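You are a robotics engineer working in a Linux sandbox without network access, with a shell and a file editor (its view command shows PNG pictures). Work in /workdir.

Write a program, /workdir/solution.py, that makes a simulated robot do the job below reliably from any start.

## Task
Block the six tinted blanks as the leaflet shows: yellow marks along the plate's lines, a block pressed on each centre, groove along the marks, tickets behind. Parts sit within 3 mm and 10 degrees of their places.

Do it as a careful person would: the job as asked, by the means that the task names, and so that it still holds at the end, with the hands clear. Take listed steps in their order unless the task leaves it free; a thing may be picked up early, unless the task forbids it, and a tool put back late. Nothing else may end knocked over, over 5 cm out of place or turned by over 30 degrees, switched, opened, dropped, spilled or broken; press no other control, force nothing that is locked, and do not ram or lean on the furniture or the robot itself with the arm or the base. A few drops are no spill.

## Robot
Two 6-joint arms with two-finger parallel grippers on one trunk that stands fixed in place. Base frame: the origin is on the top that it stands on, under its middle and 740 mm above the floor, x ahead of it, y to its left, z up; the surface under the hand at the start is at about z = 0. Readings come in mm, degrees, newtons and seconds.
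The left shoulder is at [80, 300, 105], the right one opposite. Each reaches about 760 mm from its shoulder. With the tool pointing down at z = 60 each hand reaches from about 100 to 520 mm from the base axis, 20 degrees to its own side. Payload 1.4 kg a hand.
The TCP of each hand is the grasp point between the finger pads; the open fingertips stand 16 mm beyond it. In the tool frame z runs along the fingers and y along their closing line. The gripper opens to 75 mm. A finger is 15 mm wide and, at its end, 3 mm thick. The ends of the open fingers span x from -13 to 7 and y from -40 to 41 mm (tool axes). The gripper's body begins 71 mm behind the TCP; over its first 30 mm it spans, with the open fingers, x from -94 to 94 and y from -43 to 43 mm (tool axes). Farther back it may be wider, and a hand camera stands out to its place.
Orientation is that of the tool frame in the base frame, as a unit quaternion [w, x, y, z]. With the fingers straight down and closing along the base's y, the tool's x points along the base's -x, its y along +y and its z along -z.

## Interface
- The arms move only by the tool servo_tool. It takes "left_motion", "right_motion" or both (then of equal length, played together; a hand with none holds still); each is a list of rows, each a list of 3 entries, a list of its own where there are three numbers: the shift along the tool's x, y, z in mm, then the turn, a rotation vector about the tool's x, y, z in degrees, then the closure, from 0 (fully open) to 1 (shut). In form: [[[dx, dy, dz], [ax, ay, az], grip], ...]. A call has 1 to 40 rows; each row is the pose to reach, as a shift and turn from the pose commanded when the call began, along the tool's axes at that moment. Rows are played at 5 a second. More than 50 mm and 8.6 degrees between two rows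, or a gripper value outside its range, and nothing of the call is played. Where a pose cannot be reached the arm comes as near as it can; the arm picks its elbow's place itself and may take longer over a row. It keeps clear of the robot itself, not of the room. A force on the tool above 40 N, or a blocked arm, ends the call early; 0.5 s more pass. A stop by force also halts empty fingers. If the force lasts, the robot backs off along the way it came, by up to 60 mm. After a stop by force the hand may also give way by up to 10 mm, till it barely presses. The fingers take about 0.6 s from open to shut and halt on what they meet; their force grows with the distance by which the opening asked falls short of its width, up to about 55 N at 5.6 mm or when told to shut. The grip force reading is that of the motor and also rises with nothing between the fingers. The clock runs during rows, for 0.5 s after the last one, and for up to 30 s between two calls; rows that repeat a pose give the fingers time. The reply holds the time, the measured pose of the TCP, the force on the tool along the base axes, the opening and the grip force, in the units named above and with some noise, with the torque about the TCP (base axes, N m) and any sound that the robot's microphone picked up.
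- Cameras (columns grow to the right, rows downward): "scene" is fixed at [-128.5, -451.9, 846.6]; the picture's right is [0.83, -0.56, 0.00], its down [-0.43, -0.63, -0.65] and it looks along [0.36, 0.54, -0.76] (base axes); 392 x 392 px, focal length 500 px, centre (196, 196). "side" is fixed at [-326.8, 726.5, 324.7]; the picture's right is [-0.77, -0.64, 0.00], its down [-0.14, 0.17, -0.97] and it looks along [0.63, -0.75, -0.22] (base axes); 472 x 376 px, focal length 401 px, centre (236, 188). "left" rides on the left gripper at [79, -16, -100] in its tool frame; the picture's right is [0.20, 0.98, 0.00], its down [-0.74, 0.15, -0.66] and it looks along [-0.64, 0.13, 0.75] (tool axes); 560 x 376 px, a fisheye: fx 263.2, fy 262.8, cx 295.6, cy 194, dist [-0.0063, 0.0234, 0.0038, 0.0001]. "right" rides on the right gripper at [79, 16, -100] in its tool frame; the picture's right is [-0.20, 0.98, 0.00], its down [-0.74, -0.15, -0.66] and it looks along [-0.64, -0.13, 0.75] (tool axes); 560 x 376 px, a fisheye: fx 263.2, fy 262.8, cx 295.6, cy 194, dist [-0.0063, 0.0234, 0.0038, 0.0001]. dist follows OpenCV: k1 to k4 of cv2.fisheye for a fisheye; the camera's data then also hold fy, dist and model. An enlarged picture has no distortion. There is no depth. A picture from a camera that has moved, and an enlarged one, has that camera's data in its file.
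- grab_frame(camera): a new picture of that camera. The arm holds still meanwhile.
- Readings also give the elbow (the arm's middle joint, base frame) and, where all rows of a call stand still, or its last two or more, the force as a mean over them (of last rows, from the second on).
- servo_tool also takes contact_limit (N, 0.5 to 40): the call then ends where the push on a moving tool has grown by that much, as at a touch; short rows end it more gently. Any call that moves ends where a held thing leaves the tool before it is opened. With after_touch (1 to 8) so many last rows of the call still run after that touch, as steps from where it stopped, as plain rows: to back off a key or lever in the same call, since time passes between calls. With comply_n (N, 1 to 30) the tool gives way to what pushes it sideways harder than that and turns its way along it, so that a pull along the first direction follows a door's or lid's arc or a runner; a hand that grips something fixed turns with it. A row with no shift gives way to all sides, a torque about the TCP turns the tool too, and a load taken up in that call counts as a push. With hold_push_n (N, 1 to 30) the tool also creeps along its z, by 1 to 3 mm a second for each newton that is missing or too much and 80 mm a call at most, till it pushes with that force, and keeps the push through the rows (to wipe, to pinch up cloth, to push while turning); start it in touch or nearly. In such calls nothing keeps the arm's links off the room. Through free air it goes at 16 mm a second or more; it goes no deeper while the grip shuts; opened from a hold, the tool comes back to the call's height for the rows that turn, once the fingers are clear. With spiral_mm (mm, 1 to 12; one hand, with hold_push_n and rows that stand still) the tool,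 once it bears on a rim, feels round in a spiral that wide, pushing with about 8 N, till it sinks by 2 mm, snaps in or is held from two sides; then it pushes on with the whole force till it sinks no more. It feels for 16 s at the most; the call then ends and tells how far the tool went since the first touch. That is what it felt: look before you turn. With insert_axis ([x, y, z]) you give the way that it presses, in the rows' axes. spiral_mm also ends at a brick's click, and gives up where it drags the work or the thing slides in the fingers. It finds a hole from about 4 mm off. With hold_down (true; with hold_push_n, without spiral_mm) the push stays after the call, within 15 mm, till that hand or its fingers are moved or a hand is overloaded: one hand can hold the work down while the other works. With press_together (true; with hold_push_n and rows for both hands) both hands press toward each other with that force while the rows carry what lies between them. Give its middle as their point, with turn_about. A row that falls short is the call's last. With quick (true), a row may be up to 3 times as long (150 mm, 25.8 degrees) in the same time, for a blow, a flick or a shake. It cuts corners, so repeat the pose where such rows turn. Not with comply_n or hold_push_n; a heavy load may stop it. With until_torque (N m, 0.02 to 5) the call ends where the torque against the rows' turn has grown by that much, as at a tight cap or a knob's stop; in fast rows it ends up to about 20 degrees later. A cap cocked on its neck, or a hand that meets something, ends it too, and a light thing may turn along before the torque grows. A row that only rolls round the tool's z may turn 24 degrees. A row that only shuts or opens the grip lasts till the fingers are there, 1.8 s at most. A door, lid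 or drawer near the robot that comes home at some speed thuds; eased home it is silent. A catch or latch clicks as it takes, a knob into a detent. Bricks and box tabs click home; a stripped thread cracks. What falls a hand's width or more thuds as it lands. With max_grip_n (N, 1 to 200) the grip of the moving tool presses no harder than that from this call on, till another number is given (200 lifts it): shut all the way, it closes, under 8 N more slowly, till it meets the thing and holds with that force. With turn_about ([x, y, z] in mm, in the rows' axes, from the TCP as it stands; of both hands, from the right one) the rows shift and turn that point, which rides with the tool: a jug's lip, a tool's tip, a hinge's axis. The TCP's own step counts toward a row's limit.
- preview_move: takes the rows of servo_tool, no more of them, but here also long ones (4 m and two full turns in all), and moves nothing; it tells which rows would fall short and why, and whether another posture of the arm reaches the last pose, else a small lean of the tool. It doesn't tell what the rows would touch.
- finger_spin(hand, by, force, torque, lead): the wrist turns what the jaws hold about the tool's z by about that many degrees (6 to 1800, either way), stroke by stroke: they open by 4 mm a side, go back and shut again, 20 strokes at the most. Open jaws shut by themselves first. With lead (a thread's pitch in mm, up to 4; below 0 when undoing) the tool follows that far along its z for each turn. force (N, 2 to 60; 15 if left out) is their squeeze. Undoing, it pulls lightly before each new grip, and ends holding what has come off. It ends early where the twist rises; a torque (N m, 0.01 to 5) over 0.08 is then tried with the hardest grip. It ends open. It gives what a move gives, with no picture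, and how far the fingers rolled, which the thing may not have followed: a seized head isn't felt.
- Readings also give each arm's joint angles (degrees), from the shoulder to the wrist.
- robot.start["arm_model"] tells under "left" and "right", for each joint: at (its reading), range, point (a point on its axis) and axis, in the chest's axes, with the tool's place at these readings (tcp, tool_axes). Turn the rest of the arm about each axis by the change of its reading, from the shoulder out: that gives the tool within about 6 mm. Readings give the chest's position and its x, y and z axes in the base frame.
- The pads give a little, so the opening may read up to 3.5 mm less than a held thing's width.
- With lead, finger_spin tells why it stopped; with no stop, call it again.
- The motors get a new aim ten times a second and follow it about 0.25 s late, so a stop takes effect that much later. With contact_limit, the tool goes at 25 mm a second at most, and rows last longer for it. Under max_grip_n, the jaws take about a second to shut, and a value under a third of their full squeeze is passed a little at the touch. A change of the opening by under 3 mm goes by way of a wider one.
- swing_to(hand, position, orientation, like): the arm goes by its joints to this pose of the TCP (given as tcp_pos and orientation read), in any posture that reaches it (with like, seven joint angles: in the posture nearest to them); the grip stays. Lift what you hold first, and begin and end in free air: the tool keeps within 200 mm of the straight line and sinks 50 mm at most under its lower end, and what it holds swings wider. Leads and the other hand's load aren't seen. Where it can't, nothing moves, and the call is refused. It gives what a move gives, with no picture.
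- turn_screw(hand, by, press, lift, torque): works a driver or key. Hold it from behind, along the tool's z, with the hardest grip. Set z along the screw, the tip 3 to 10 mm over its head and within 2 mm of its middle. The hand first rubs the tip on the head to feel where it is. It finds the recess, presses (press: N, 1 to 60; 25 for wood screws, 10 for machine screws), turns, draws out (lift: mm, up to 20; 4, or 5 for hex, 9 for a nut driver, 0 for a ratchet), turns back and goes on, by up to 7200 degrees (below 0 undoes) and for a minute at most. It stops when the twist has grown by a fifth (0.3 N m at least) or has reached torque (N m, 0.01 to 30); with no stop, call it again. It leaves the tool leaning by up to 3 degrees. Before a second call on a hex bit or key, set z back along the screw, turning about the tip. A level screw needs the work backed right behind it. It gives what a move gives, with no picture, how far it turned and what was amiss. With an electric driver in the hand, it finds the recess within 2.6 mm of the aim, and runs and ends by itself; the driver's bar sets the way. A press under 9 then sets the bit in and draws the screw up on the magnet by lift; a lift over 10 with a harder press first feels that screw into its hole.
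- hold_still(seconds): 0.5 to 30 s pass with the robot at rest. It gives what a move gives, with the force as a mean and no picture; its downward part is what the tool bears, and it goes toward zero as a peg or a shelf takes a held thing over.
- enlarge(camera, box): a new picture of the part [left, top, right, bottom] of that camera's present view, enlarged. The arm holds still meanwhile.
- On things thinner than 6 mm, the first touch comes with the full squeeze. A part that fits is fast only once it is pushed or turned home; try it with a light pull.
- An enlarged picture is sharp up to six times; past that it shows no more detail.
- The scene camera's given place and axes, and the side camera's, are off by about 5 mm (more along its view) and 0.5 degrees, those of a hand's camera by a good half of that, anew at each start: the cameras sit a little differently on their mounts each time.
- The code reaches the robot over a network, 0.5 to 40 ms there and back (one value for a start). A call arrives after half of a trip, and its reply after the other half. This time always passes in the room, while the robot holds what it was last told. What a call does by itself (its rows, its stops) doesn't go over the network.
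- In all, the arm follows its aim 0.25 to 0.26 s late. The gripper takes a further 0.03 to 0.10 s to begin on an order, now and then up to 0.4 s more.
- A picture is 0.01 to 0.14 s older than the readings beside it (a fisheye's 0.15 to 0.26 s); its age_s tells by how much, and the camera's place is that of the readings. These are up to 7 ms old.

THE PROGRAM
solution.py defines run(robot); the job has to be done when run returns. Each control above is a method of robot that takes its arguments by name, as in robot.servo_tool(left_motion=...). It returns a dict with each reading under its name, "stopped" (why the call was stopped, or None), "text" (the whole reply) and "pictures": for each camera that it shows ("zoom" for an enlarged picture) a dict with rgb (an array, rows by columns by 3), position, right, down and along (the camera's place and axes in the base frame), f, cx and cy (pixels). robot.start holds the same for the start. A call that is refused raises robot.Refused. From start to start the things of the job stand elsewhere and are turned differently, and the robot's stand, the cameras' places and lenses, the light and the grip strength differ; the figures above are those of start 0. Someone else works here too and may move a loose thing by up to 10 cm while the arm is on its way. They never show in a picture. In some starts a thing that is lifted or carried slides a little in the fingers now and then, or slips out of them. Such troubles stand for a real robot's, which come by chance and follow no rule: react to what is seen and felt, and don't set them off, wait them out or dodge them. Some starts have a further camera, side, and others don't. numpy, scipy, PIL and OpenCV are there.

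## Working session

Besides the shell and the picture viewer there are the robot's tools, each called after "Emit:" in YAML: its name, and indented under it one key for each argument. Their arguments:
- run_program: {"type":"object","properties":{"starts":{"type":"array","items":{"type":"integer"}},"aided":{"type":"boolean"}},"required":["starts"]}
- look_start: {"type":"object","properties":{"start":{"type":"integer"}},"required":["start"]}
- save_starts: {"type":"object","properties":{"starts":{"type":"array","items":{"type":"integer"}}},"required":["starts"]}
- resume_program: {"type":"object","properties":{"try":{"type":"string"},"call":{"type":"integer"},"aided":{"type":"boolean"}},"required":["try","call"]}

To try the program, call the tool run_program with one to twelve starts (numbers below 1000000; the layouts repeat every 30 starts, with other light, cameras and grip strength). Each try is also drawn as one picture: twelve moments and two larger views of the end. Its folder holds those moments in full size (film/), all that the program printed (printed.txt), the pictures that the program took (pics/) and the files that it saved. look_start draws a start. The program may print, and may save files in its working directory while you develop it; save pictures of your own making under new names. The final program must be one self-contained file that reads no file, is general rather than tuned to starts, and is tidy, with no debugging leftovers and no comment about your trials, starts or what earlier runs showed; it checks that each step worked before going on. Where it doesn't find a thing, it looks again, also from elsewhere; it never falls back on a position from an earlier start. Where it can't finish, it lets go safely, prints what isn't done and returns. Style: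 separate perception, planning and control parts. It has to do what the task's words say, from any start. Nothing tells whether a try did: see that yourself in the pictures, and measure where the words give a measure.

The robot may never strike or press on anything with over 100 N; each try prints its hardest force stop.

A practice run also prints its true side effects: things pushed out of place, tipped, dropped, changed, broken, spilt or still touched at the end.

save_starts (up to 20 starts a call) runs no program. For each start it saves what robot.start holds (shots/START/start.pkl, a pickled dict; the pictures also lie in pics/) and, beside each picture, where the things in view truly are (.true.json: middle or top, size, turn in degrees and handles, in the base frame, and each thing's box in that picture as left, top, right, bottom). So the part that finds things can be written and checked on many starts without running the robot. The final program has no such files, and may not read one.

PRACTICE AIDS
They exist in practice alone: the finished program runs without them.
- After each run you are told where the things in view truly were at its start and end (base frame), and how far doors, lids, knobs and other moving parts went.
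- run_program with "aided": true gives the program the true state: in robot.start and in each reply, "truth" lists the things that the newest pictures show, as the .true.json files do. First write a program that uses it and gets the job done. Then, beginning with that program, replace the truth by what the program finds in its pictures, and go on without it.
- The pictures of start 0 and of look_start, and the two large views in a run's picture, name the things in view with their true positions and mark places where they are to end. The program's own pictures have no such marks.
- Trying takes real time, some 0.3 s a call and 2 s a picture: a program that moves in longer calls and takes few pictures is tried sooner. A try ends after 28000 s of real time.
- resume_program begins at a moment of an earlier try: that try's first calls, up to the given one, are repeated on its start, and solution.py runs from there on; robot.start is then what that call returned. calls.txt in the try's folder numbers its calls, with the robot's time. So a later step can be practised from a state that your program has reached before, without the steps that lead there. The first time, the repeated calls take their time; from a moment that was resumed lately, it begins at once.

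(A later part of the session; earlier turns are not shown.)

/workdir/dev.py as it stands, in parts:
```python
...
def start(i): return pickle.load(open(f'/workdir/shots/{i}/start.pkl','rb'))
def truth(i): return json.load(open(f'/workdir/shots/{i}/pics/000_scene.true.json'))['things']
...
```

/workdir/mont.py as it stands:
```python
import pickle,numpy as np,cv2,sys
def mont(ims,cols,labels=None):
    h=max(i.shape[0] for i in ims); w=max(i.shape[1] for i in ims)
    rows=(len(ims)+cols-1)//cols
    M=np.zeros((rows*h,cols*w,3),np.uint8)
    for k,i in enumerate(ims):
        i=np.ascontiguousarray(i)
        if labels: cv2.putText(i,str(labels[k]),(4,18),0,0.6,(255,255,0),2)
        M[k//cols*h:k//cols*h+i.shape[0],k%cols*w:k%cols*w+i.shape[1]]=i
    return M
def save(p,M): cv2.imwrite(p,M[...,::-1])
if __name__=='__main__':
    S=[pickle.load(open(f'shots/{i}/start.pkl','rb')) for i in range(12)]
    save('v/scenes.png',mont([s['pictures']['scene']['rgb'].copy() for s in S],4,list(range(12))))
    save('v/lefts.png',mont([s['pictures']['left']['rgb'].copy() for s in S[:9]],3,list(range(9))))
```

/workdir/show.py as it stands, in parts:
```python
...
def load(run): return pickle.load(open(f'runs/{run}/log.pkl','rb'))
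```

```bash
cd /workdir && cat src/20_edges.py src/30_trace.py dev.py
```

```text
# ======================================================================================
# Models: the edges that a camera can trace on each thing, and the room that it fills
# ======================================================================================

LIGHT, YELLOW, RED, BLUE = range(4)      # picture channels
HIGHER, LOWER, EITHER = 1, -1, 0         # the channel inside an edge, against outside


class Edges:
    """Sample points along edges, as a table with one row for each point.

    tangent runs along the edge and inward points to the thing's side of it. With a width, the
    edge is a stripe. With faces, the normals on its two sides, it counts only as a silhouette.
    """

    COLUMNS = ("point", "tangent", "inward", "faces", "channel", "sign", "width")

    def __init__(self, **columns):
        self.__dict__.update(columns)

    @classmethod
    def sample(cls, points, tangent, inward, sign, channel=LIGHT, width=0.0, faces=(0, 0)):
        count = len(points)
        rows = lambda value: np.broadcast_to(value, (count, 3)).astype(float)
        return cls(point=rows(points), tangent=unit(rows(tangent)), inward=unit(rows(inward)),
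                   faces=np.stack([rows(face) for face in faces], axis=1),
                   channel=np.full(count, channel), sign=np.full(count, sign),
                   width=np.full(count, float(width)))

    @classmethod
    def line(cls, a, b, spacing, inward, sign, **looks):
        a, b = np.array(a, float), np.array(b, float)
        count = max(1, round(np.linalg.norm(b - a) / spacing))
        share = (np.arange(count)[:, None] + 0.5) / count
        return cls.sample(a + share * (b - a), b - a, inward, sign, **looks)

    @classmethod
    def stripe(cls, a, b, spacing, width, sign=LOWER, **looks):
        across = np.cross(np.subtract(b, a), Z)
        return cls.line(a, b, spacing, across, sign, width=width, **looks)

    @classmethod
    def rectangle(cls, xs, ys, z, spacing, sign, **looks):
        corners = [np.array([xs[i], ys[j], z], float) for i, j in ((0, 0), (1, 0), (1, 1), (0, 1))]
        return cls.join(cls.line(a, b, spacing, np.cross(Z, b - a), sign, **looks)
                        for a, b in zip(corners, corners[1:] + corners[:1]))

    @classmethod
    def rim(cls, centre, radii, count, sign, end=None, **looks):
        """A level circle or oval. With end (Z or -Z) it is that end of a drum, in silhouette."""
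        angles = (np.arange(count) + 0.5) * 2 * np.pi / count
        radii = np.r_[np.broadcast_to(radii, 2), 0]
        spokes = np.c_[np.cos(angles), np.sin(angles), np.zeros(count)]
        tangent = np.cross(Z, spokes) * radii
        outward = unit(np.cross(tangent, Z))
        if end is None:
            return cls.sample(spokes * radii + centre, tangent, -outward, sign, **looks)
        return cls.sample(spokes * radii + centre, tangent, -outward - end, sign,
                          faces=(outward, end), **looks)

    @classmethod
    def join(cls, tables):
        tables = list(tables)
        return cls(**{name: np.concatenate([getattr(table, name) for table in tables])
                      for name in cls.COLUMNS})

    def __len__(self):
        return len(self.point)

    def __getitem__(self, rows):
        return Edges(**{name: getattr(self, name)[rows] for name in self.COLUMNS})

    def at(self, pose):
        spin = pose[:3, :3].T
        return Edges(point=carry(pose, self.point), tangent=self.tangent @ spin,
                     inward=self.inward @ spin, faces=self.faces @ spin,
                     channel=self.channel, sign=self.sign, width=self.width)

    def facing(self, eye):
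        """Which rows can show from there, by the faces on their two sides."""
        toward = np.einsum("nkj,nj->nk", self.faces, eye - self.point)
        return toward.prod(axis=1) <= 0


# ======================================================================================
# Perception
# ======================================================================================

class Picture:
    """A picture with its lens. Points are given in the camera's own frame."""

    def __init__(self, data):
        self.rgb = np.asarray(data["rgb"], np.float32)
        self.height, self.width = self.rgb.shape[:2]
        self.focal = np.array([data["f"], data.get("fy", data["f"])], float)
        self.centre = np.array([data["cx"], data["cy"]], float) - 0.5
        self.fisheye = np.array(data["dist"]) if data.get("model") == "fisheye" else None
        self.pose = shift(*data["position"])
        axes = np.array([data["right"], data["down"], data["along"]], float).T
        self.pose[:3, :3] = Rotation.from_matrix(axes).as_matrix()
        self.balanced = self.rgb / self._white()
        red, green, blue = np.moveaxis(self.balanced, -1, 0)
        self.channels = [(red + green + blue) / 3, np.minimum(red, green) - blue,
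                         red - np.maximum(green, blue), blue - red]

    def _white(self):
        """The colour that the pale surfaces have in this picture."""
        pixels = self.rgb[::4, ::4].reshape(-1, 3) + 1
        darkest = pixels.min(axis=1)
        pale = pixels[darkest >= np.percentile(darkest, 75)]
        return np.median(pale, axis=0).astype(np.float32)

    def project(self, points):
        if self.fisheye is None:
            plane = points[..., :2] / np.maximum(points[..., 2:], 1e-3)
        else:
            off_axis = np.maximum(np.linalg.norm(points[..., :2], axis=-1), 1e-9)
            angle = np.arctan2(off_axis, points[..., 2])
            bent = angle * np.polyval([*self.fisheye[::-1], 1], angle ** 2)
            plane = points[..., :2] * (bent / off_axis)[..., None]
        return plane * self.focal + self.centre

    def shows(self, points, border=4):
        pixels = self.project(points)
        inside = (pixels > border) & (pixels < [self.width - 1 - border, self.height - 1 - border])
        return inside.all(axis=-1) & (points[..., 2] > 0.5 * np.linalg.norm(points, axis=-1))

    @staticmethod
    def read(image, pixels):
        pixels = pixels.astype(np.float32)
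        return cv2.remap(image, pixels[..., 0], pixels[..., 1], cv2.INTER_LINEAR,
                         borderMode=cv2.BORDER_REPLICATE)


@dataclass
class Fit:
    state: np.ndarray
    covariance: np.ndarray
    found: np.ndarray        # for each edge point, whether the picture shows it there

    @property
    def share(self):
        return float(self.found.mean()) if len(self.found) else 0.0


class Tracer:
    """Fits a state so that the edges which it predicts lie on the edges of a picture.

    place(state) gives the edges in the camera's frame. The state has a Gaussian prior.
    """

    STEP = 0.5               # pixels between the samples across an edge
    FAINT, CLEAR = 0.025, 0.09

    def __init__(self, picture, place, mean, covariance):
        self.picture, self.place = picture, place
        self.mean, self.covariance = np.asarray(mean, float), covariance
        self.root = np.linalg.cholesky(covariance + 1e-9 * np.eye(len(mean)))
        self.noise = max(0.5, picture.focal[0] / 700)
        self.random = np.random.default_rng(0)

    def fit(self):
        guess = np.zeros(len(self.mean))
        for scale in (1.0, 0.4):
            guess, spread = self._search(guess, scale)
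            if spread < 8:
                break
        for reach in (5, 3.5, 2.5):
            guess, information, found = self._refine(guess, reach * self.noise)
        covariance = self.root @ np.linalg.inv(information) @ self.root.T
        return Fit(self.mean + self.root @ guess, covariance, found)

    def _linearise(self, guess):
        """The edges in the picture, and how fast each moves across itself with the state."""
        project, state = self.picture.project, self.mean + self.root @ guess
        edges = self.place(state)
        pixels = project(edges.point)
        along = unit(project(edges.point + 0.1 * edges.tangent) - pixels)
        across = along @ [[0, 1], [-1, 0]]
        scale = 10 * ((project(edges.point - 0.1 * edges.inward) - pixels) * across).sum(axis=1)
        across *= np.where(scale < 0, -1, 1)[:, None]
        rates = [((project(self.place(state + 0.01 * column).point) - pixels) * across).sum(axis=1)
                 for column in self.root.T]
        return edges, pixels, along, across, np.abs(scale), 100 * np.array(rates).T

    def _responses(self, edges, pixels, along, across, scale, reach):
        """How much the picture looks like each edge, at offsets of up to reach across it."""
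        count, spare = int(reach / self.STEP) + 2, 28
        offsets = np.arange(-count - spare, count + spare + 1) * self.STEP
        profiles = np.zeros((len(edges), len(offsets)), np.float32)
        for channel in np.unique(edges.channel):
            rows = edges.channel == channel
            line = pixels[rows, None] + across[rows, None] * offsets[:, None]
            for aside in (-2, -1, 0, 1, 2):
                profiles[rows] += self.picture.read(self.picture.channels[channel],
                                                    line + aside * along[rows, None]) / 5
        fall = -7 * ndimage.gaussian_filter1d(profiles, 1.8, axis=1, order=1)
        fall *= np.where(edges.sign == LOWER, -1, 1)[:, None]
        fall[edges.sign == EITHER] = np.abs(fall[edges.sign == EITHER])
        half = np.where(edges.width > 0, np.clip(np.round(edges.width * scale), 3, 20), 0)
        columns = np.arange(spare, spare + 2 * count + 1)
        outer = np.take_along_axis(fall, columns + half.astype(int)[:, None], axis=1)
        inner = -np.take_along_axis(fall, columns - half.astype(int)[:, None], axis=1)
        stripe = 0.6 * np.minimum(outer, inner) + 0.2 * (outer + inner)
        return np.where(edges.width[:, None] > 0, stripe, outer), offsets[columns]

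    def _search(self, guess, scale):
        """A cross-entropy search of the prior, from blurred to sharp, for the best match."""
        *seen, rates = self._linearise(guess)
        rates = rates * scale
        spread = np.linalg.norm(rates, axis=1)
        typical = float(np.median(spread))
        if typical < self.noise:
            return guess, typical
        response, offsets = self._responses(*seen, min(90, 3.5 * np.percentile(spread, 80) + 3))
        peaks = (response >= ndimage.maximum_filter1d(response, 5, axis=1)) * np.clip(
            (response - self.FAINT) / (self.CLEAR - self.FAINT), 0, 1).astype(np.float32)
        basis = np.linalg.svd(rates, full_matrices=False)[2][:12].T
        some = np.linspace(0, len(rates) - 1, min(len(rates), 300)).astype(int)
        moves, peaks = (rates[some] @ basis / self.STEP).astype(np.float32), peaks[some]
        blurred = {}

        def merit(samples, blur):
            level = max(0, int(round(2 * np.log2(max(blur / self.noise, 1)))))
            if level not in blurred:
                sigma = self.noise * 2 ** (level / 2) / self.STEP
                near = np.minimum(ndimage.gaussian_filter1d(peaks, sigma, axis=1) * 2.5 * sigma, 1)
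                blurred[level] = np.pad(near - near.mean(axis=1, keepdims=True), ((0, 0), (1, 1)))
            table = blurred[level]
            columns = (samples.astype(np.float32) @ moves.T + (table.shape[1] / 2)).astype(int)
            match = table[np.arange(len(table)), np.clip(columns, 0, table.shape[1] - 1)].sum(axis=1)
            return match - 0.4 * ((guess + scale * samples @ basis.T) ** 2).sum(axis=1)

        results = [np.zeros(basis.shape[1])]
        for sharpness in (0.5, 0.3, 0.2) if typical > 3 * self.noise else (0.4,):
            centre, shape = results[0], 1.5 * np.eye(basis.shape[1])
            for _ in range(14):
                samples = self.random.multivariate_normal(centre, shape, 1200, method="cholesky")
                blur = np.sqrt(np.median(((moves @ shape) * moves).sum(axis=1))) * self.STEP
                best = samples[np.argsort(merit(samples, sharpness * blur))[-50:]]
                centre, shape = best.mean(axis=0), 0.15 * shape + 0.9 * np.cov(best.T)
                if blur < self.noise:
                    break
            results.append(centre)
        results = np.array(results)
        return guess + scale * basis @ results[merit(results, 1.4 * self.noise).argmax()], typical

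    def _refine(self, guess, reach):
        """One robust least-squares step onto the nearest edges."""
        *seen, rates = self._linearise(guess)
        response, offsets = self._responses(*seen, reach)
        rows = np.arange(len(response))
        best = 1 + (response * np.exp(-0.5 * (offsets / reach) ** 2))[:, 1:-1].argmax(axis=1)
        for _ in range(2):
            uphill = np.sign(response[rows, best + 1] - response[rows, best - 1]).astype(int)
            better = response[rows, best + uphill] > response[rows, best]
            best = np.clip(best + uphill * better, 1, len(offsets) - 2)
        before, peak, after = (response[rows, best + k] for k in (-1, 0, 1))
        bend = np.minimum(before - 2 * peak + after, -1e-9)
        gap = offsets[best] + self.STEP * np.clip(0.5 * (before - after) / bend, -1, 1)
        trust = np.clip((peak - self.FAINT) / (self.CLEAR - self.FAINT), 0, 1)
        trust *= (peak >= before) & (peak >= after)
        step = np.zeros_like(guess)
        for _ in range(6):
            miss = (gap - rates @ step) / max(self.noise, reach / 4)
            weighted = rates.T * trust / (1 + miss ** 2) ** 2 / (2 * self.noise) ** 2
            information = weighted @ rates + np.eye(len(guess))
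            step = np.linalg.solve(information, weighted @ gap - guess)
        found = (trust > 0.1) & (np.abs(gap - rates @ step) < 1.6 * self.noise)
        return guess + step, information, found
import glob,pickle,json,types,sys
def source(): return ''.join(open(f).read() for f in sorted(glob.glob('/workdir/src/*.py')))
open('/workdir/_sol.py','w').write(source())
import importlib; sys.dont_write_bytecode=True
from _sol import *
from mont import mont,save
np.set_printoptions(precision=2,suppress=True,linewidth=200)
def start(i): return pickle.load(open(f'/workdir/shots/{i}/start.pkl','rb'))
def truth(i): return json.load(open(f'/workdir/shots/{i}/pics/000_scene.true.json'))['things']
def draw(pic,edges,found=None,s=1,im=None):
    if im is None: im=cv2.resize((255*np.clip(pic.rgb/255,0,1)**.8).astype(np.uint8),None,fx=s,fy=s,interpolation=cv2.INTER_CUBIC)
    for k,p in enumerate(pic.project(edges.point)):
        if np.isfinite(p).all() and abs(p).max()<3000: cv2.circle(im,tuple(int(round(v)) for v in ((p+.5)*s-.5)*16),15,(0,255,255) if found is None or found[k] else (255,0,255),-1,cv2.LINE_AA,4)
    return im
def readpose(r,h):
    q=r[h+'_orientation'];T=shift(*r[h+'_tcp_pos']);T[:3,:3]=Rotation.from_quat([*q[1:],q[0]]).as_matrix();return T
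```

```bash
cd /workdir && cat g3.py find1.py xlib.py solution.py show.py; nproc; free -g
```

```text
from dev import *
from scipy.optimize import least_squares
G=dict(xf=7,ya=1.,yb=6.3,zb=-12,yc=22,xd=-4.,yd=-1.7,xe=-36,ye=.3,yg=1.5,zt=16)
def fingers(g,w,side):
    out=[]
    for s in (1,-1):
        A=np.array([g['xf'],s*(w+g['ya']),16]);B=np.array([g['xf'],s*(w+g['yb']),g['zb']]);C=np.array([g['xf'],s*(w+g['yc']),-48])
        D=np.array([g['xd'],s*(w+g['yd']),16]);E=np.array([g['xe'],s*(w+g['ye']),-22]);F=np.array([g['xf'],s*(w+g['yd']),16]);H=np.array([g['xf'],s*(w+g['yg']),-48])
        def ln(a,b,t0,t1,n,inw):
            t=np.linspace(t0,t1,n)[:,None];return Edges.sample(a+t*(b-a),b-a,inw,LOWER)
        out+=[ln(A,B,.1,.9,12,-s*Y),ln(B,C,.08,.8,14,-s*Y)]
        near=(s*side<0)
        if w>30 or (not near and w>5): out+=[ln(D,E,.08,.9,20,X+s*Y)]
        if w>30 and not near: out+=[ln(D*[1,1,0]+Z*g['zt'],F*[1,1,0]+Z*g['zt'],.2,.7,5,-Z)]
        if near and 5<w<10: out+=[ln(F,H,.1,.8,14,s*Y)]
    return Edges.join(out)
def mount(side):
    T=shift(79,-16*side,-100);T[:3,:3]=Rotation.from_matrix(np.array([[.2028*side,.9792,0],[-.7386,.153*side,-.6566],[-.643,.133*side,.7543]]).T).as_matrix();return T
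L=pickle.load(open('runs/007_start2/log.pkl','rb'))
grp=[[(Picture(L[i]['pic']),L[i]['read'][h+'_grip_width']/2) for i in range(k,8,2)] for k,h in enumerate(('left','right'))];sides=[1,-1]
for i in range(30):
    S=start(i)
    for h,s in (('left',1),('right',-1)): grp.append([(Picture(S['pictures'][h]),37.5)]);sides.append(s)
cam=lambda s,x:inverse(shift(*x[:3])@mount(s)@twist(np.r_[0,0,0,x[3:]]))
cov=np.diag(np.r_[3.5,3.5,3.5,.3,.3,.3]**2);g=dict(G);keys=list(G)
Xs=[]
for gr,s in zip(grp,sides):
    e=fingers(g,37.5,s);f=Tracer(gr[0][0],lambda x:e.at(cam(s,x)),np.zeros(6),cov).fit();Xs.append(f.state)
Xs=np.array(Xs);print(Xs[:2],Xs[2::2].mean(0),Xs[3::2].mean(0),Xs[2:].std(0))
for reach in (8,5,3,2,2):
    M=[]
    for k,(gr,s) in enumerate(zip(grp,sides)):
        for pic,w in gr:
            e=fingers(g,w,s);t=Tracer(pic,lambda x:e.at(cam(s,x)),Xs[k],cov);*seen,rates=t._linearise(np.zeros(6));R,off=t._responses(*seen,reach)
            j=1+R[:,1:-1].argmax(1);i=np.arange(len(j));a,b,c=R[i,j-1],R[i,j],R[i,j+1];gap=off[j]+.5*np.clip(.5*(a-c)/np.minimum(a-2*b+c,-1e-9),-1,1)
            ok=(b>.1)&(b>=a)&(b>=c)&pic.shows(seen[0].point);M.append((k,s,pic,w,(seen[1]+seen[3]*gap[:,None])[ok],seen[3][ok],ok))
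    def f(v):
        gg=dict(zip(keys,v));x=v[len(keys):].reshape(-1,6);cache={}
        r=[]
        for k,s,pic,w,m,n,ok in M:
            if (w,s) not in cache: cache[w,s]=fingers(gg,w,s).point
            r.append(((pic.project(carry(cam(s,x[k]),cache[w,s][ok]))-m)*n).sum(1)/(reach/5)*(2 if k<2 else 1))
        return np.concatenate(r+[(x/np.sqrt(np.diag(cov))).ravel()*.7,[(v[keys.index('zb')]+12)*.01]])
    import scipy.sparse as sp
    rows=np.concatenate([np.full(len(m[4]),m[0]) for m in M]+[np.repeat(np.arange(len(grp)),6),[0]]);Sp=np.zeros((len(rows),len(keys)+6*len(grp)));Sp[:,:len(keys)]=1
    for d in range(6): Sp[np.arange(len(rows)),len(keys)+6*rows+d]=1
    r=least_squares(f,np.r_[[g[k] for k in keys],Xs.ravel()],loss='soft_l1',jac_sparsity=sp.csr_matrix(Sp),max_nfev=25,x_scale='jac')
    g=dict(zip(keys,r.x));Xs=r.x[len(keys):].reshape(-1,6);print({k:round(float(v),2) for k,v in g.items()},np.median(abs(r.fun))*reach/5)
print(Xs[:2],Xs[2::2].mean(0),Xs[3::2].mean(0),Xs[2:].std(0))
save('v/a.png',mont([draw(p,fingers(g,w,sides[k]).at(cam(sides[k],Xs[k]))) for k,(p,w) in ((0,grp[0][0]),(0,grp[0][2]),(1,grp[1][1]))],3))
from cam import *
from mont import *
import time
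MM=2.5
def topview(c,z,x0=0,x1=650,y0=-400,y1=800):
    A,B=np.meshgrid(np.arange(x0,x1,MM),np.arange(y0,y1,MM),indexing='ij')
    uv=c.proj(np.stack([A,B,np.full_like(A,z)],-1)).astype(np.float32)
    return cv2.remap(c.rgb,uv[...,0],uv[...,1],cv2.INTER_LINEAR,borderMode=cv2.BORDER_REPLICATE).astype(np.float32)
def templ(yaw):
    h=150;A,B=np.meshgrid(np.arange(-h,h+.1,MM/3),np.arange(-h,h+.1,MM/3),indexing='ij')
    c,s=np.cos(np.radians(yaw)),np.sin(np.radians(yaw));x=c*A+s*B;y=-s*A+c*B
    box=lambda a,b,c_,d:(x>a)&(x<b)&(y>c_)&(y<d)
    inside=box(-85,115,-125,125);dark=np.zeros_like(x)
    for o in (0,-80): dark+=box(19,33,42.5+o,45+o)+box(18.5,21,33+o,45+o)+.7*box(-61,-47,33+o,46+o)
    dark+=.4*box(-81,-73,-48,48)
    for o in (-40,40): dark+=box(o-.5,o+.5,-125,125)*(abs((y+40)%80-40)>20)
    rs=lambda a:cv2.resize(a.astype(np.float32),(121,121),interpolation=cv2.INTER_AREA)
    return rs(inside),rs(dark),rs(box(-100,130,-137,137))
def hp(a,s): return a-cv2.GaussianBlur(a,(0,0),s)
def find(c):
    im=topview(c,8)+8;g=np.log(im.mean(2));green=np.log(im[...,1])-.5*np.log(im[...,0]*im[...,2])
    green=np.clip(hp(cv2.GaussianBlur(green,(0,0),1),8),-.06,.06);fine=np.clip(cv2.morphologyEx(g,cv2.MORPH_BLACKHAT,np.ones((5,5))),0,.4)
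    out=[]
    for yaw in range(-24,25,3):
        ins,dark,m=templ(yaw)
        a=cv2.matchTemplate(green,-hp(ins,8)*m,cv2.TM_CCOEFF_NORMED);b=cv2.matchTemplate(np.clip(hp(g,4),-.15,.15),(hp(ins,4)-hp(dark,4))*m,cv2.TM_CCOEFF_NORMED)
        s=a+b;i,j=np.unravel_index(s.argmax(),s.shape);out.append((s[i,j],150+i*MM,-400+150+j*MM,yaw))
    return max(out)
res=[];ims=[]
for i in range(30):
    S=pickle.load(open(f'shots/{i}/start.pkl','rb'));c=Cam(S['pictures']['scene']);t=time.time()
    r=find(c);res.append(r[1:]);print(i,np.round(r,2),end='; ')
    ims.append(c.top(r[1:3],[300,300],8,1.3,r[3]))
pickle.dump(res,open('plates.pkl','wb'))
save('v/a.png',mont(ims,6,list(range(30))))
import numpy as np, pickle
from scipy.spatial.transform import Rotation as Rot
def rotz(d): return Rot.from_euler('z',d,degrees=True).as_matrix()
def roty(d): return Rot.from_euler('y',d,degrees=True).as_matrix()
DOWN=np.diag([-1.,1,-1])
LOG=[]
class X:
    def __init__(s,robot,hand):
        s.r=robot;s.h=hand;s.last=robot.start;s.g=0
    def pose(s):
        q=s.last[s.h+'_orientation']
        return np.array(s.last[s.h+'_tcp_pos']),Rot.from_quat([*q[1:],q[0]]).as_matrix()
    def rel(s,d,rv,step=35,hold=0,**kw):
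        n=int(max(1,np.ceil(np.linalg.norm(d)/step),np.ceil(np.linalg.norm(rv)/7)))
        rows=[[list(d*t),list(rv*t),s.g] for t in np.arange(1,n+1)/n]
        rows+=[rows[-1]]*hold
        s.last=s.r.servo_tool(**{s.h+'_motion':rows},**kw)
        return s.last
    def go(s,p,R,n=2,**kw):
        for i in range(n):
            a,B=s.pose()
            s.rel(B.T@(np.array(p)-a),np.degrees(Rot.from_matrix(B.T@R).as_rotvec()),**kw)
            a,B=s.pose()
            print(s.h,'go',p,'err',np.round(a-p,1),np.round(np.degrees(Rot.from_matrix(B@R.T).as_rotvec()),1),s.last['stopped'],s.last['time'],s.last[s.h+'_contact_force'],list(s.last.get('pictures',{})))
    def pic(s,tag,box=None,cam=None):
        cam=cam or s.h
        r=s.r.grab_frame(camera=cam) if box is None else s.r.enlarge(camera=cam,box=box)
        p=list(r['pictures'].values())[0]
        LOG.append(dict(tag=tag,pic=p,read={k:v for k,v in s.last.items() if k!='pictures'},truth=r.get('truth')))
        return r
def dump(): pickle.dump(LOG,open('log.pkl','wb'))
import numpy as np, cv2, json, pickle
from scipy.spatial.transform import Rotation as Rot
class Cam:
    def __init__(s,p):
        s.rgb=p.get('rgb'); s.pos=np.array(p['position'],float)
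        s.R=Rot.from_matrix(np.array([p['right'],p['down'],p['along']]).T).as_matrix()
        s.f=p['f'];s.fy=p.get('fy',s.f);s.c=np.array([p['cx'],p['cy']])-.5
        s.k=np.array(p['dist']) if p.get('model')=='fisheye' else None
    def moved(s,x):
        import copy
        c=copy.copy(s); c.pos=s.pos+x[:3]; c.R=Rot.from_rotvec(np.radians(x[3:6])).as_matrix()@s.R; return c
    def proj(s,P):
        q=(np.asarray(P,float)-s.pos)@s.R
        if s.k is None: u=q[...,:2]/np.maximum(q[...,2:],1e-3)
        else:
            r=np.maximum(np.hypot(q[...,0],q[...,1]),1e-9);t=np.arctan2(r,q[...,2]);t2=t*t
            u=q[...,:2]*(t*(1+t2*(s.k[0]+t2*(s.k[1]+t2*(s.k[2]+t2*s.k[3]))))/r)[...,None]
        return u*[s.f,s.fy]+s.c
    def ray(s,uv):
        u=(np.asarray(uv,float)-s.c)/[s.f,s.fy]
        if s.k is None: d=np.concatenate([u,np.ones_like(u[...,:1])],-1)
        else:
            td=np.maximum(np.linalg.norm(u,axis=-1),1e-9);t=td.copy()
            for _ in range(8):
                t2=t*t;t=td/(1+t2*(s.k[0]+t2*(s.k[1]+t2*(s.k[2]+t2*s.k[3]))))
            d=np.concatenate([u*(np.sin(t)/td)[...,None],np.cos(t)[...,None]],-1)
        d=d@s.R.T
        return d/np.linalg.norm(d,axis=-1,keepdims=True)
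    def onz(s,uv,z):
        d=s.ray(uv); return s.pos+d*((z-s.pos[2])/d[...,2])[...,None]
    def top(s,c,size,z,mm=0.5,yaw=0):
        a=(np.arange(int(size[0]/mm))+.5)*mm-size[0]/2;b=(np.arange(int(size[1]/mm))+.5)*mm-size[1]/2
        A,B=np.meshgrid(-a,-b,indexing='ij');cs,sn=np.cos(np.radians(yaw)),np.sin(np.radians(yaw))
        P=np.stack([c[0]+cs*A-sn*B,c[1]+sn*A+cs*B,np.full_like(A,z)],-1)
        uv=s.proj(P).astype(np.float32)
        return cv2.remap(s.rgb,uv[...,0],uv[...,1],cv2.INTER_CUBIC)
import numpy as np, pickle
from scipy.spatial.transform import Rotation as Rot
def rotz(d): return Rot.from_euler('z',d,degrees=True).as_matrix()
def roty(d): return Rot.from_euler('y',d,degrees=True).as_matrix()
DOWN=np.diag([-1.,1,-1])
LOG=[]
class X:
    def __init__(s,robot,hand):
        s.r=robot;s.h=hand;s.last=robot.start;s.g=0
    def pose(s):
        q=s.last[s.h+'_orientation']
        return np.array(s.last[s.h+'_tcp_pos']),Rot.from_quat([*q[1:],q[0]]).as_matrix()
    def rel(s,d,rv,step=35,hold=0,**kw):
        n=int(max(1,np.ceil(np.linalg.norm(d)/step),np.ceil(np.linalg.norm(rv)/7)))
        rows=[[list(d*t),list(rv*t),s.g] for t in np.arange(1,n+1)/n]
        rows+=[rows[-1]]*hold
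        s.last=s.r.servo_tool(**{s.h+'_motion':rows},**kw)
        return s.last
    def go(s,p,R,n=2,**kw):
        for i in range(n):
            a,B=s.pose()
            s.rel(B.T@(np.array(p)-a),np.degrees(Rot.from_matrix(B.T@R).as_rotvec()),**kw)
            a,B=s.pose()
            pass
    def pic(s,tag,box=None,cam=None):
        cam=cam or s.h
        r=s.r.grab_frame(camera=cam) if box is None else s.r.enlarge(camera=cam,box=box)
        p=list(r['pictures'].values())[0]
        LOG.append(dict(tag=tag,pic=p,read={k:v for k,v in s.last.items() if k!='pictures'},truth=r.get('truth')))
        return r
def dump(): pickle.dump(LOG,open('log.pkl','wb'))
import numpy as np, pickle
from scipy.spatial.transform import Rotation as Rot
from scipy.optimize import least_squares
def rotz(d): return Rot.from_euler('z',d,degrees=True).as_matrix()
DOWN=np.diag([-1.,1,-1])
class Kin:
    def __init__(s,start,hand):
        m=start['arm_model'][hand]; s.idx=[0,1,3,4,5,6]
        c=np.array(start['chest position'])
        s.at=np.array(m['at'])[s.idx]; s.rng=np.array(m['range'])[s.idx]
        s.pt=np.array(m['point'])[s.idx]+c; s.ax=np.array(m['axis'])[s.idx]; s.ax/=np.linalg.norm(s.ax,axis=1)[:,None]
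        s.tcp=np.array(m['tcp'])+c; s.R=Rot.from_matrix(np.array(m['tool_axes']).T).as_matrix()
    def fk(s,q):
        p=s.tcp.copy();R=s.R
        for i in range(5,-1,-1):
            r=Rot.from_rotvec(s.ax[i]*np.radians(q[i]-s.at[i])).as_matrix()
            p=s.pt[i]+r@(p-s.pt[i]);R=r@R
        return p,R
    def ik(s,p,R,q0=None):
        def f(q):
            a,B=s.fk(q); return np.r_[a-p,200*Rot.from_matrix(B@R.T).as_rotvec()]
        if q0 is None:
            q0=s.at.copy(); az=np.degrees(np.arctan2(*(p-s.pt[0])[1::-1])); q0[0]=az*s.ax[0][2]
        r=least_squares(f,np.clip(q0,s.rng[:,0]+1,s.rng[:,1]-1),bounds=(s.rng[:,0],s.rng[:,1]),xtol=1e-4)
        return r.x,np.linalg.norm(r.fun)
def run(robot):
    import time
    L=X(robot,'left');k=Kin(robot.start,'left');rec=[]
    L.go([330,330,120],DOWN,1)
    for P,R in (([316,190,60],DOWN),([440,60,70],rotz(-30)@roty(-15)@DOWN)):
        L.go(P,R,2)
        p,B=L.pose();q0,_=k.ik(p,B,np.array(L.last['left_joint angles'])[k.idx]);cur=(p,B)
        for n,t in enumerate(list(range(1,9))+list(range(7,-9,-1))+list(range(-7,9))):
            dq=t*np.array([.15,.15,-.15,.3,.3,.3])
            p2,B2=k.fk(q0+dq)
            L.rel(cur[1].T@(p2-cur[0]),np.degrees(Rot.from_matrix(cur[1].T@B2).as_rotvec()),hold=1);cur=(p2,B2)
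            rec.append((dq,q0,{a:b for a,b in L.last.items() if a!='pictures'}))
            if n%4==3: L.pic('z',[140,20,440,320])
        for s in (1,3,10):
            L.last=robot.hold_still(seconds=s);rec.append((dq,q0,{a:b for a,b in L.last.items() if a!='pictures'}))
    print(robot.preview_move(left_motion=[[[0,0,-10],[0,0,0],0]])['text'])
    print(robot.preview_move(left_motion=[[[0,0,-10],[0,0,0],0],[[-200,0,-100],[0,0,0],0]])['text'])
    print(robot.preview_move(left_motion=[[[0,0,-10],[0,0,0],0],[[-200,0,-100],[0,0,0],0]]).keys())
    pickle.dump(rec,open('rec.pkl','wb'))
    dump()
from mont import *
def load(run): return pickle.load(open(f'runs/{run}/log.pkl','rb'))
2
               total        used        free      shared  buff/cache   available
Mem:               3           0           3           0           0           3
Swap:              0           0           0
```

View /workdir/start0/pics/000_scene.png

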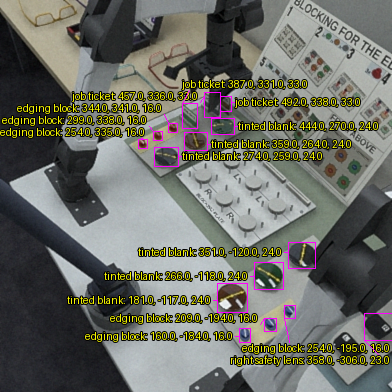

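```bash
cd /workdir && cat mont.py; python3 -c "
from dev import *
for t in truth(2): print(t)
S=start(2);print(S.keys());print(S['arm_model']['left'])
for r in ('005','006','007','008','009'):
    L=pickle.load(open(f'runs/{r}_start2/log.pkl','rb'));print(r,[(l['tag'],np.round(l['read']['left_tcp_pos']).tolist(),round(l['pic']['f'])) for l in L])
"
```

```text
import pickle,numpy as np,cv2,sys
def mont(ims,cols,labels=None):
    h=max(i.shape[0] for i in ims); w=max(i.shape[1] for i in ims)
    rows=(len(ims)+cols-1)//cols
    M=np.zeros((rows*h,cols*w,3),np.uint8)
    for k,i in enumerate(ims):
        i=np.ascontiguousarray(i)
        if labels: cv2.putText(i,str(labels[k]),(4,18),0,0.6,(255,255,0),2)
        M[k//cols*h:k//cols*h+i.shape[0],k%cols*w:k%cols*w+i.shape[1]]=i
    return M
def save(p,M): cv2.imwrite(p,M[...,::-1])
if __name__=='__main__':
    S=[pickle.load(open(f'shots/{i}/start.pkl','rb')) for i in range(12)]
    save('v/scenes.png',mont([s['pictures']['scene']['rgb'].copy() for s in S],4,list(range(12))))
    save('v/lefts.png',mont([s['pictures']['left']['rgb'].copy() for s in S[:9]],3,list(range(9))))
{'name': 'tinted blank', 'centre': [259.0, 359.0, 24.0], 'size': [55.0, 55.0, 8.0], 'yaw': -48.0, 'tilt': 0, 'foot_top_z': [20.0, 28.0], 'box': [156, 176, 178, 192]}
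{'name': 'edging block', 'centre': [234.0, 434.0, 16.0], 'size': [25.0, 19.0, 14.0], 'yaw': -83.0, 'tilt': 0, 'foot_top_z': [9.0, 23.0], 'box': [141, 168, 149, 177]}
{'name': 'tinted blank', 'centre': [359.0, -35.0, 24.0], 'size': [55.0, 55.0, 8.0], 'yaw': -143.0, 'tilt': 0, 'foot_top_z': [20.0, 28.0], 'box': [288, 268, 317, 291]}
{'name': 'edging block', 'centre': [170.0, -102.0, 16.0], 'size': [25.0, 19.0, 14.0], 'yaw': -93.0, 'tilt': 0, 'foot_top_z': [9.0, 23.0], 'box': [234, 342, 245, 357]}
{'name': 'job ticket', 'centre': [436.0, 448.0, 33.0], 'size': [60.0, 1.0, 50.0], 'yaw': -83.0, 'tilt': 3, 'foot_top_z': [8.0, 58.0], 'box': [204, 129, 220, 151]}
{'name': 'tinted blank', 'centre': [189.0, -26.0, 24.0], 'size': [55.0, 55.0, 8.0], 'yaw': -13.0, 'tilt': 0, 'foot_top_z': [20.0, 28.0], 'box': [211, 297, 241, 323]}
{'name': 'edging block', 'centre': [279.0, 440.0, 16.0], 'size': [25.0, 19.0, 14.0], 'yaw': -83.0, 'tilt': 0, 'foot_top_z': [9.0, 23.0], 'box': [156, 162, 164, 171]}
{'name': 'tinted blank', 'centre': [343.0, 371.0, 24.0], 'size': [55.0, 55.0, 8.0], 'yaw': -108.0, 'tilt': 0, 'foot_top_z': [20.0, 28.0], 'box': [184, 164, 206, 179]}
{'name': 'edging block', 'centre': [215.0, -104.0, 16.0], 'size': [25.0, 19.0, 14.0], 'yaw': -93.0, 'tilt': 0, 'foot_top_z': [9.0, 23.0], 'box': [256, 333, 268, 347]}
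{'name': 'job ticket', 'centre': [471.0, 453.0, 33.0], 'size': [60.0, 1.0, 50.0], 'yaw': -83.0, 'tilt': 3, 'foot_top_z': [8.0, 58.0], 'box': [215, 125, 230, 147]}
{'name': 'tinted blank', 'centre': [428.0, 382.0, 24.0], 'size': [55.0, 55.0, 8.0], 'yaw': -23.0, 'tilt': 0, 'foot_top_z': [20.0, 28.0], 'box': [211, 152, 233, 166]}
{'name': 'edging block', 'centre': [324.0, 446.0, 16.0], 'size': [25.0, 19.0, 14.0], 'yaw': -83.0, 'tilt': 0, 'foot_top_z': [9.0, 23.0], 'box': [171, 156, 179, 165]}
{'name': 'tinted blank', 'centre': [274.0, -31.0, 24.0], 'size': [55.0, 55.0, 8.0], 'yaw': -73.0, 'tilt': 0, 'foot_top_z': [20.0, 28.0], 'box': [251, 282, 280, 307]}
{'name': 'edging block', 'centre': [260.0, -107.0, 16.0], 'size': [25.0, 19.0, 14.0], 'yaw': -93.0, 'tilt': 0, 'foot_top_z': [9.0, 23.0], 'box': [277, 323, 289, 337]}
{'name': 'job ticket', 'centre': [367.0, 439.0, 33.0], 'size': [60.0, 1.0, 50.0], 'yaw': -83.0, 'tilt': 3, 'foot_top_z': [8.0, 58.0], 'box': [183, 138, 198, 161]}
{'name': 'left frame hinge', 'centre': [366.0, -316.0, 42.0], 'moves': 'turns', 'axis': [1.0, 0.0, 0.0], 'pivot': [366.0, -316.0, 34.0], 'now': 0.0, 'shut_open': [0.0, 80.0]}
dict_keys(['stopped', 'text', 'time', 'left_tcp_pos', 'left_orientation', 'left_contact_force', 'left_torque', 'left_grip_width', 'left_gripper_force', 'left_joint angles', 'left_elbow', 'right_tcp_pos', 'right_orientation', 'right_contact_force', 'right_torque', 'right_grip_width', 'right_gripper_force', 'right_joint angles', 'right_elbow', 'chest position', 'chest axes', 'pictures', 'arm_model'])
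{'at': [-62.13, 21.84, 0.0, 81.32, 75.96, 89.96, -61.7], 'range': [[-148.0, 173.0], [-88.0, 118.0], [0.0, 0.0], [2.0, 175.0], [-88.0, 88.0], [2.0, 178.0], [-118.0, 118.0]], 'point': [[60.0, 300.0, -40.9], [69.4, 317.7, 0.0], [69.4, 317.7, 0.0], [115.3, 404.5, 245.1], [233.2, 627.5, 247.8], [252.1, 663.4, 174.4], [233.9, 629.0, 138.5]], 'axis': [[0.0, 0.0, -1.0], [-0.884, 0.4674, 0.0], [0.0, 0.0, 0.0], [-0.884, 0.4674, 0.0], [-0.884, 0.4674, 0.0], [0.4673, 0.8839, 0.0154], [-0.0078, -0.0133, 0.9999]], 'slides': [False, False, False, False, False, False, False], 'tcp': [191.0, 630.4, 7.1], 'tool_axes': [[-0.9999, -0.0075, -0.0079], [-0.0076, 0.9999, 0.0132], [0.0078, 0.0133, -0.9999]]}
005 [('a', [331.0, 330.0, 121.0], 263), ('f', [327.0, 171.0, 116.0], 263), ('z', [327.0, 171.0, 116.0], 130), ('f', [329.0, 171.0, 79.0], 263), ('z', [329.0, 171.0, 79.0], 130), ('f', [278.0, 171.0, 119.0], 263), ('z', [278.0, 171.0, 119.0], 130), ('f', [380.0, 169.0, 110.0], 263), ('z', [380.0, 169.0, 110.0], 130), ('f', [329.0, 170.0, 119.0], 263), ('z', [329.0, 170.0, 119.0], 130), ('f', [331.0, 170.0, 121.0], 263), ('z', [331.0, 170.0, 121.0], 130), ('f', [330.0, 100.0, 80.0], 263), ('z', [330.0, 100.0, 80.0], 130), ('f', [327.0, 240.0, 79.0], 263), ('z', [327.0, 240.0, 79.0], 130), ('f', [300.0, 170.0, 60.0], 263), ('z', [300.0, 170.0, 60.0], 130), ('f', [329.0, 379.0, 120.0], 263), ('z', [329.0, 379.0, 120.0], 320), ('f', [260.0, 421.0, 80.0], 263), ('z', [260.0, 421.0, 80.0], 320), ('f', [260.0, 421.0, 80.0], 263), ('z', [260.0, 421.0, 80.0], 936)]
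006 [('f', [371.0, 150.0, 91.0], 263), ('p', [371.0, 150.0, 91.0], 782), ('p', [371.0, 150.0, 91.0], 1232), ('p', [371.0, 150.0, 91.0], 1410), ('p', [371.0, 150.0, 91.0], 354), ('f', [442.0, 140.0, 82.0], 263), ('p', [442.0, 140.0, 82.0], 832), ('p', [442.0, 140.0, 82.0], 1080), ('p', [442.0, 140.0, 82.0], 1070), ('p', [442.0, 140.0, 82.0], 378), ('f', [450.0, 150.0, 90.0], 263), ('p', [450.0, 150.0, 90.0], 1119), ('p', [450.0, 150.0, 90.0], 1144), ('p', [450.0, 150.0, 90.0], 889), ('p', [450.0, 150.0, 90.0], 370), ('f', [442.0, 158.0, 89.0], 263), ('p', [442.0, 158.0, 89.0], 974), ('p', [442.0, 158.0, 89.0], 1060), ('p', [442.0, 158.0, 89.0], 361), ('f', [330.0, 299.0, 89.0], 263), ('t', [330.0, 299.0, 89.0], 1267), ('t', [330.0, 299.0, 89.0], 1448), ('t', [330.0, 299.0, 89.0], 1154), ('t', [330.0, 299.0, 89.0], 890), ('t', [330.0, 299.0, 89.0], 398), ('f', [400.0, 380.0, 101.0], 263), ('t', [400.0, 380.0, 101.0], 934), ('t', [400.0, 380.0, 101.0], 1278), ('t', [400.0, 380.0, 101.0], 1181), ('t', [400.0, 380.0, 101.0], 352), ('f', [328.0, 431.0, 101.0], 263), ('t', [328.0, 431.0, 101.0], 697), ('t', [328.0, 431.0, 101.0], 1084), ('t', [328.0, 431.0, 101.0], 1276), ('t', [328.0, 431.0, 101.0], 365), ('f', [420.0, 481.0, 104.0], 263), ('t', [420.0, 481.0, 104.0], 767), ('t', [420.0, 481.0, 104.0], 1206), ('t', [420.0, 481.0, 104.0], 314)]
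007 [('g', [191.0, 630.0, 112.0], 433), ('g', [191.0, 630.0, 112.0], 433), ('g', [191.0, 631.0, 112.0], 433), ('g', [191.0, 631.0, 112.0], 433), ('g', [191.0, 631.0, 112.0], 433), ('g', [191.0, 631.0, 112.0], 433), ('g', [191.0, 631.0, 112.0], 433), ('g', [191.0, 631.0, 112.0], 433), ('f', [301.0, 109.0, 128.0], 263), ('f', [330.0, 330.0, 127.0], 263), ('s', [330.0, 330.0, 127.0], 1244), ('s', [330.0, 330.0, 127.0], 486), ('f', [302.0, 109.0, 136.0], 263), ('f', [330.0, 330.0, 127.0], 263), ('s', [330.0, 330.0, 127.0], 1244), ('s', [330.0, 330.0, 127.0], 486), ('f', [298.0, 111.0, 130.0], 263), ('f', [330.0, 330.0, 127.0], 263), ('s', [330.0, 330.0, 127.0], 1244), ('s', [330.0, 330.0, 127.0], 486), ('f', [300.0, 110.0, 130.0], 263), ('f', [330.0, 330.0, 127.0], 263), ('s', [330.0, 330.0, 127.0], 1244), ('s', [330.0, 330.0, 127.0], 486)]
008 [('f', [300.0, 108.0, 113.0], 263), ('f', [331.0, 331.0, 126.0], 263), ('s', [331.0, 331.0, 126.0], 1253), ('s', [331.0, 331.0, 126.0], 588), ('f', [300.0, 110.0, 110.0], 263), ('f', [331.0, 331.0, 126.0], 263), ('s', [331.0, 331.0, 126.0], 1253), ('s', [331.0, 331.0, 126.0], 588), ('f', [300.0, 108.0, 108.0], 263), ('f', [331.0, 331.0, 126.0], 263), ('s', [331.0, 331.0, 126.0], 1253), ('s', [331.0, 331.0, 126.0], 587), ('f', [301.0, 110.0, 112.0], 263), ('f', [331.0, 331.0, 126.0], 263), ('s', [331.0, 331.0, 126.0], 1253), ('s', [331.0, 331.0, 126.0], 587), ('f', [331.0, 331.0, 126.0], 263), ('b', [331.0, 331.0, 126.0], 1485)]
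009 [('z', [315.0, 189.0, 58.0], 366), ('z', [313.0, 189.0, 58.0], 366), ('z', [314.0, 189.0, 57.0], 366), ('z', [316.0, 188.0, 56.0], 366), ('z', [317.0, 188.0, 57.0], 366), ('z', [319.0, 187.0, 56.0], 366), ('z', [319.0, 186.0, 56.0], 366), ('z', [317.0, 187.0, 57.0], 366), ('z', [314.0, 189.0, 58.0], 366), ('z', [314.0, 190.0, 58.0], 366), ('z', [436.0, 56.0, 69.0], 366), ('z', [433.0, 55.0, 67.0], 366), ('z', [433.0, 57.0, 65.0], 366), ('z', [436.0, 57.0, 64.0], 366), ('z', [439.0, 58.0, 62.0], 366), ('z', [442.0, 58.0, 64.0], 366), ('z', [440.0, 57.0, 64.0], 366), ('z', [438.0, 58.0, 64.0], 366), ('z', [436.0, 56.0, 68.0], 366), ('z', [432.0, 55.0, 66.0], 366)]
```

```bash
cd /workdir && python3 -c "
from show import *
L=load('006_start2');M=load('009_start2')
ims=[L[24]['pic']['rgb'].copy(),L[20]['pic']['rgb'].copy(),L[31]['pic']['rgb'].copy(),M[0]['pic']['rgb'].copy(),L[18]['pic']['rgb'].copy(),L[27]['pic']['rgb'].copy()]
save('v/a.png',mont(ims,3))
"
```

```text
(no output)
```

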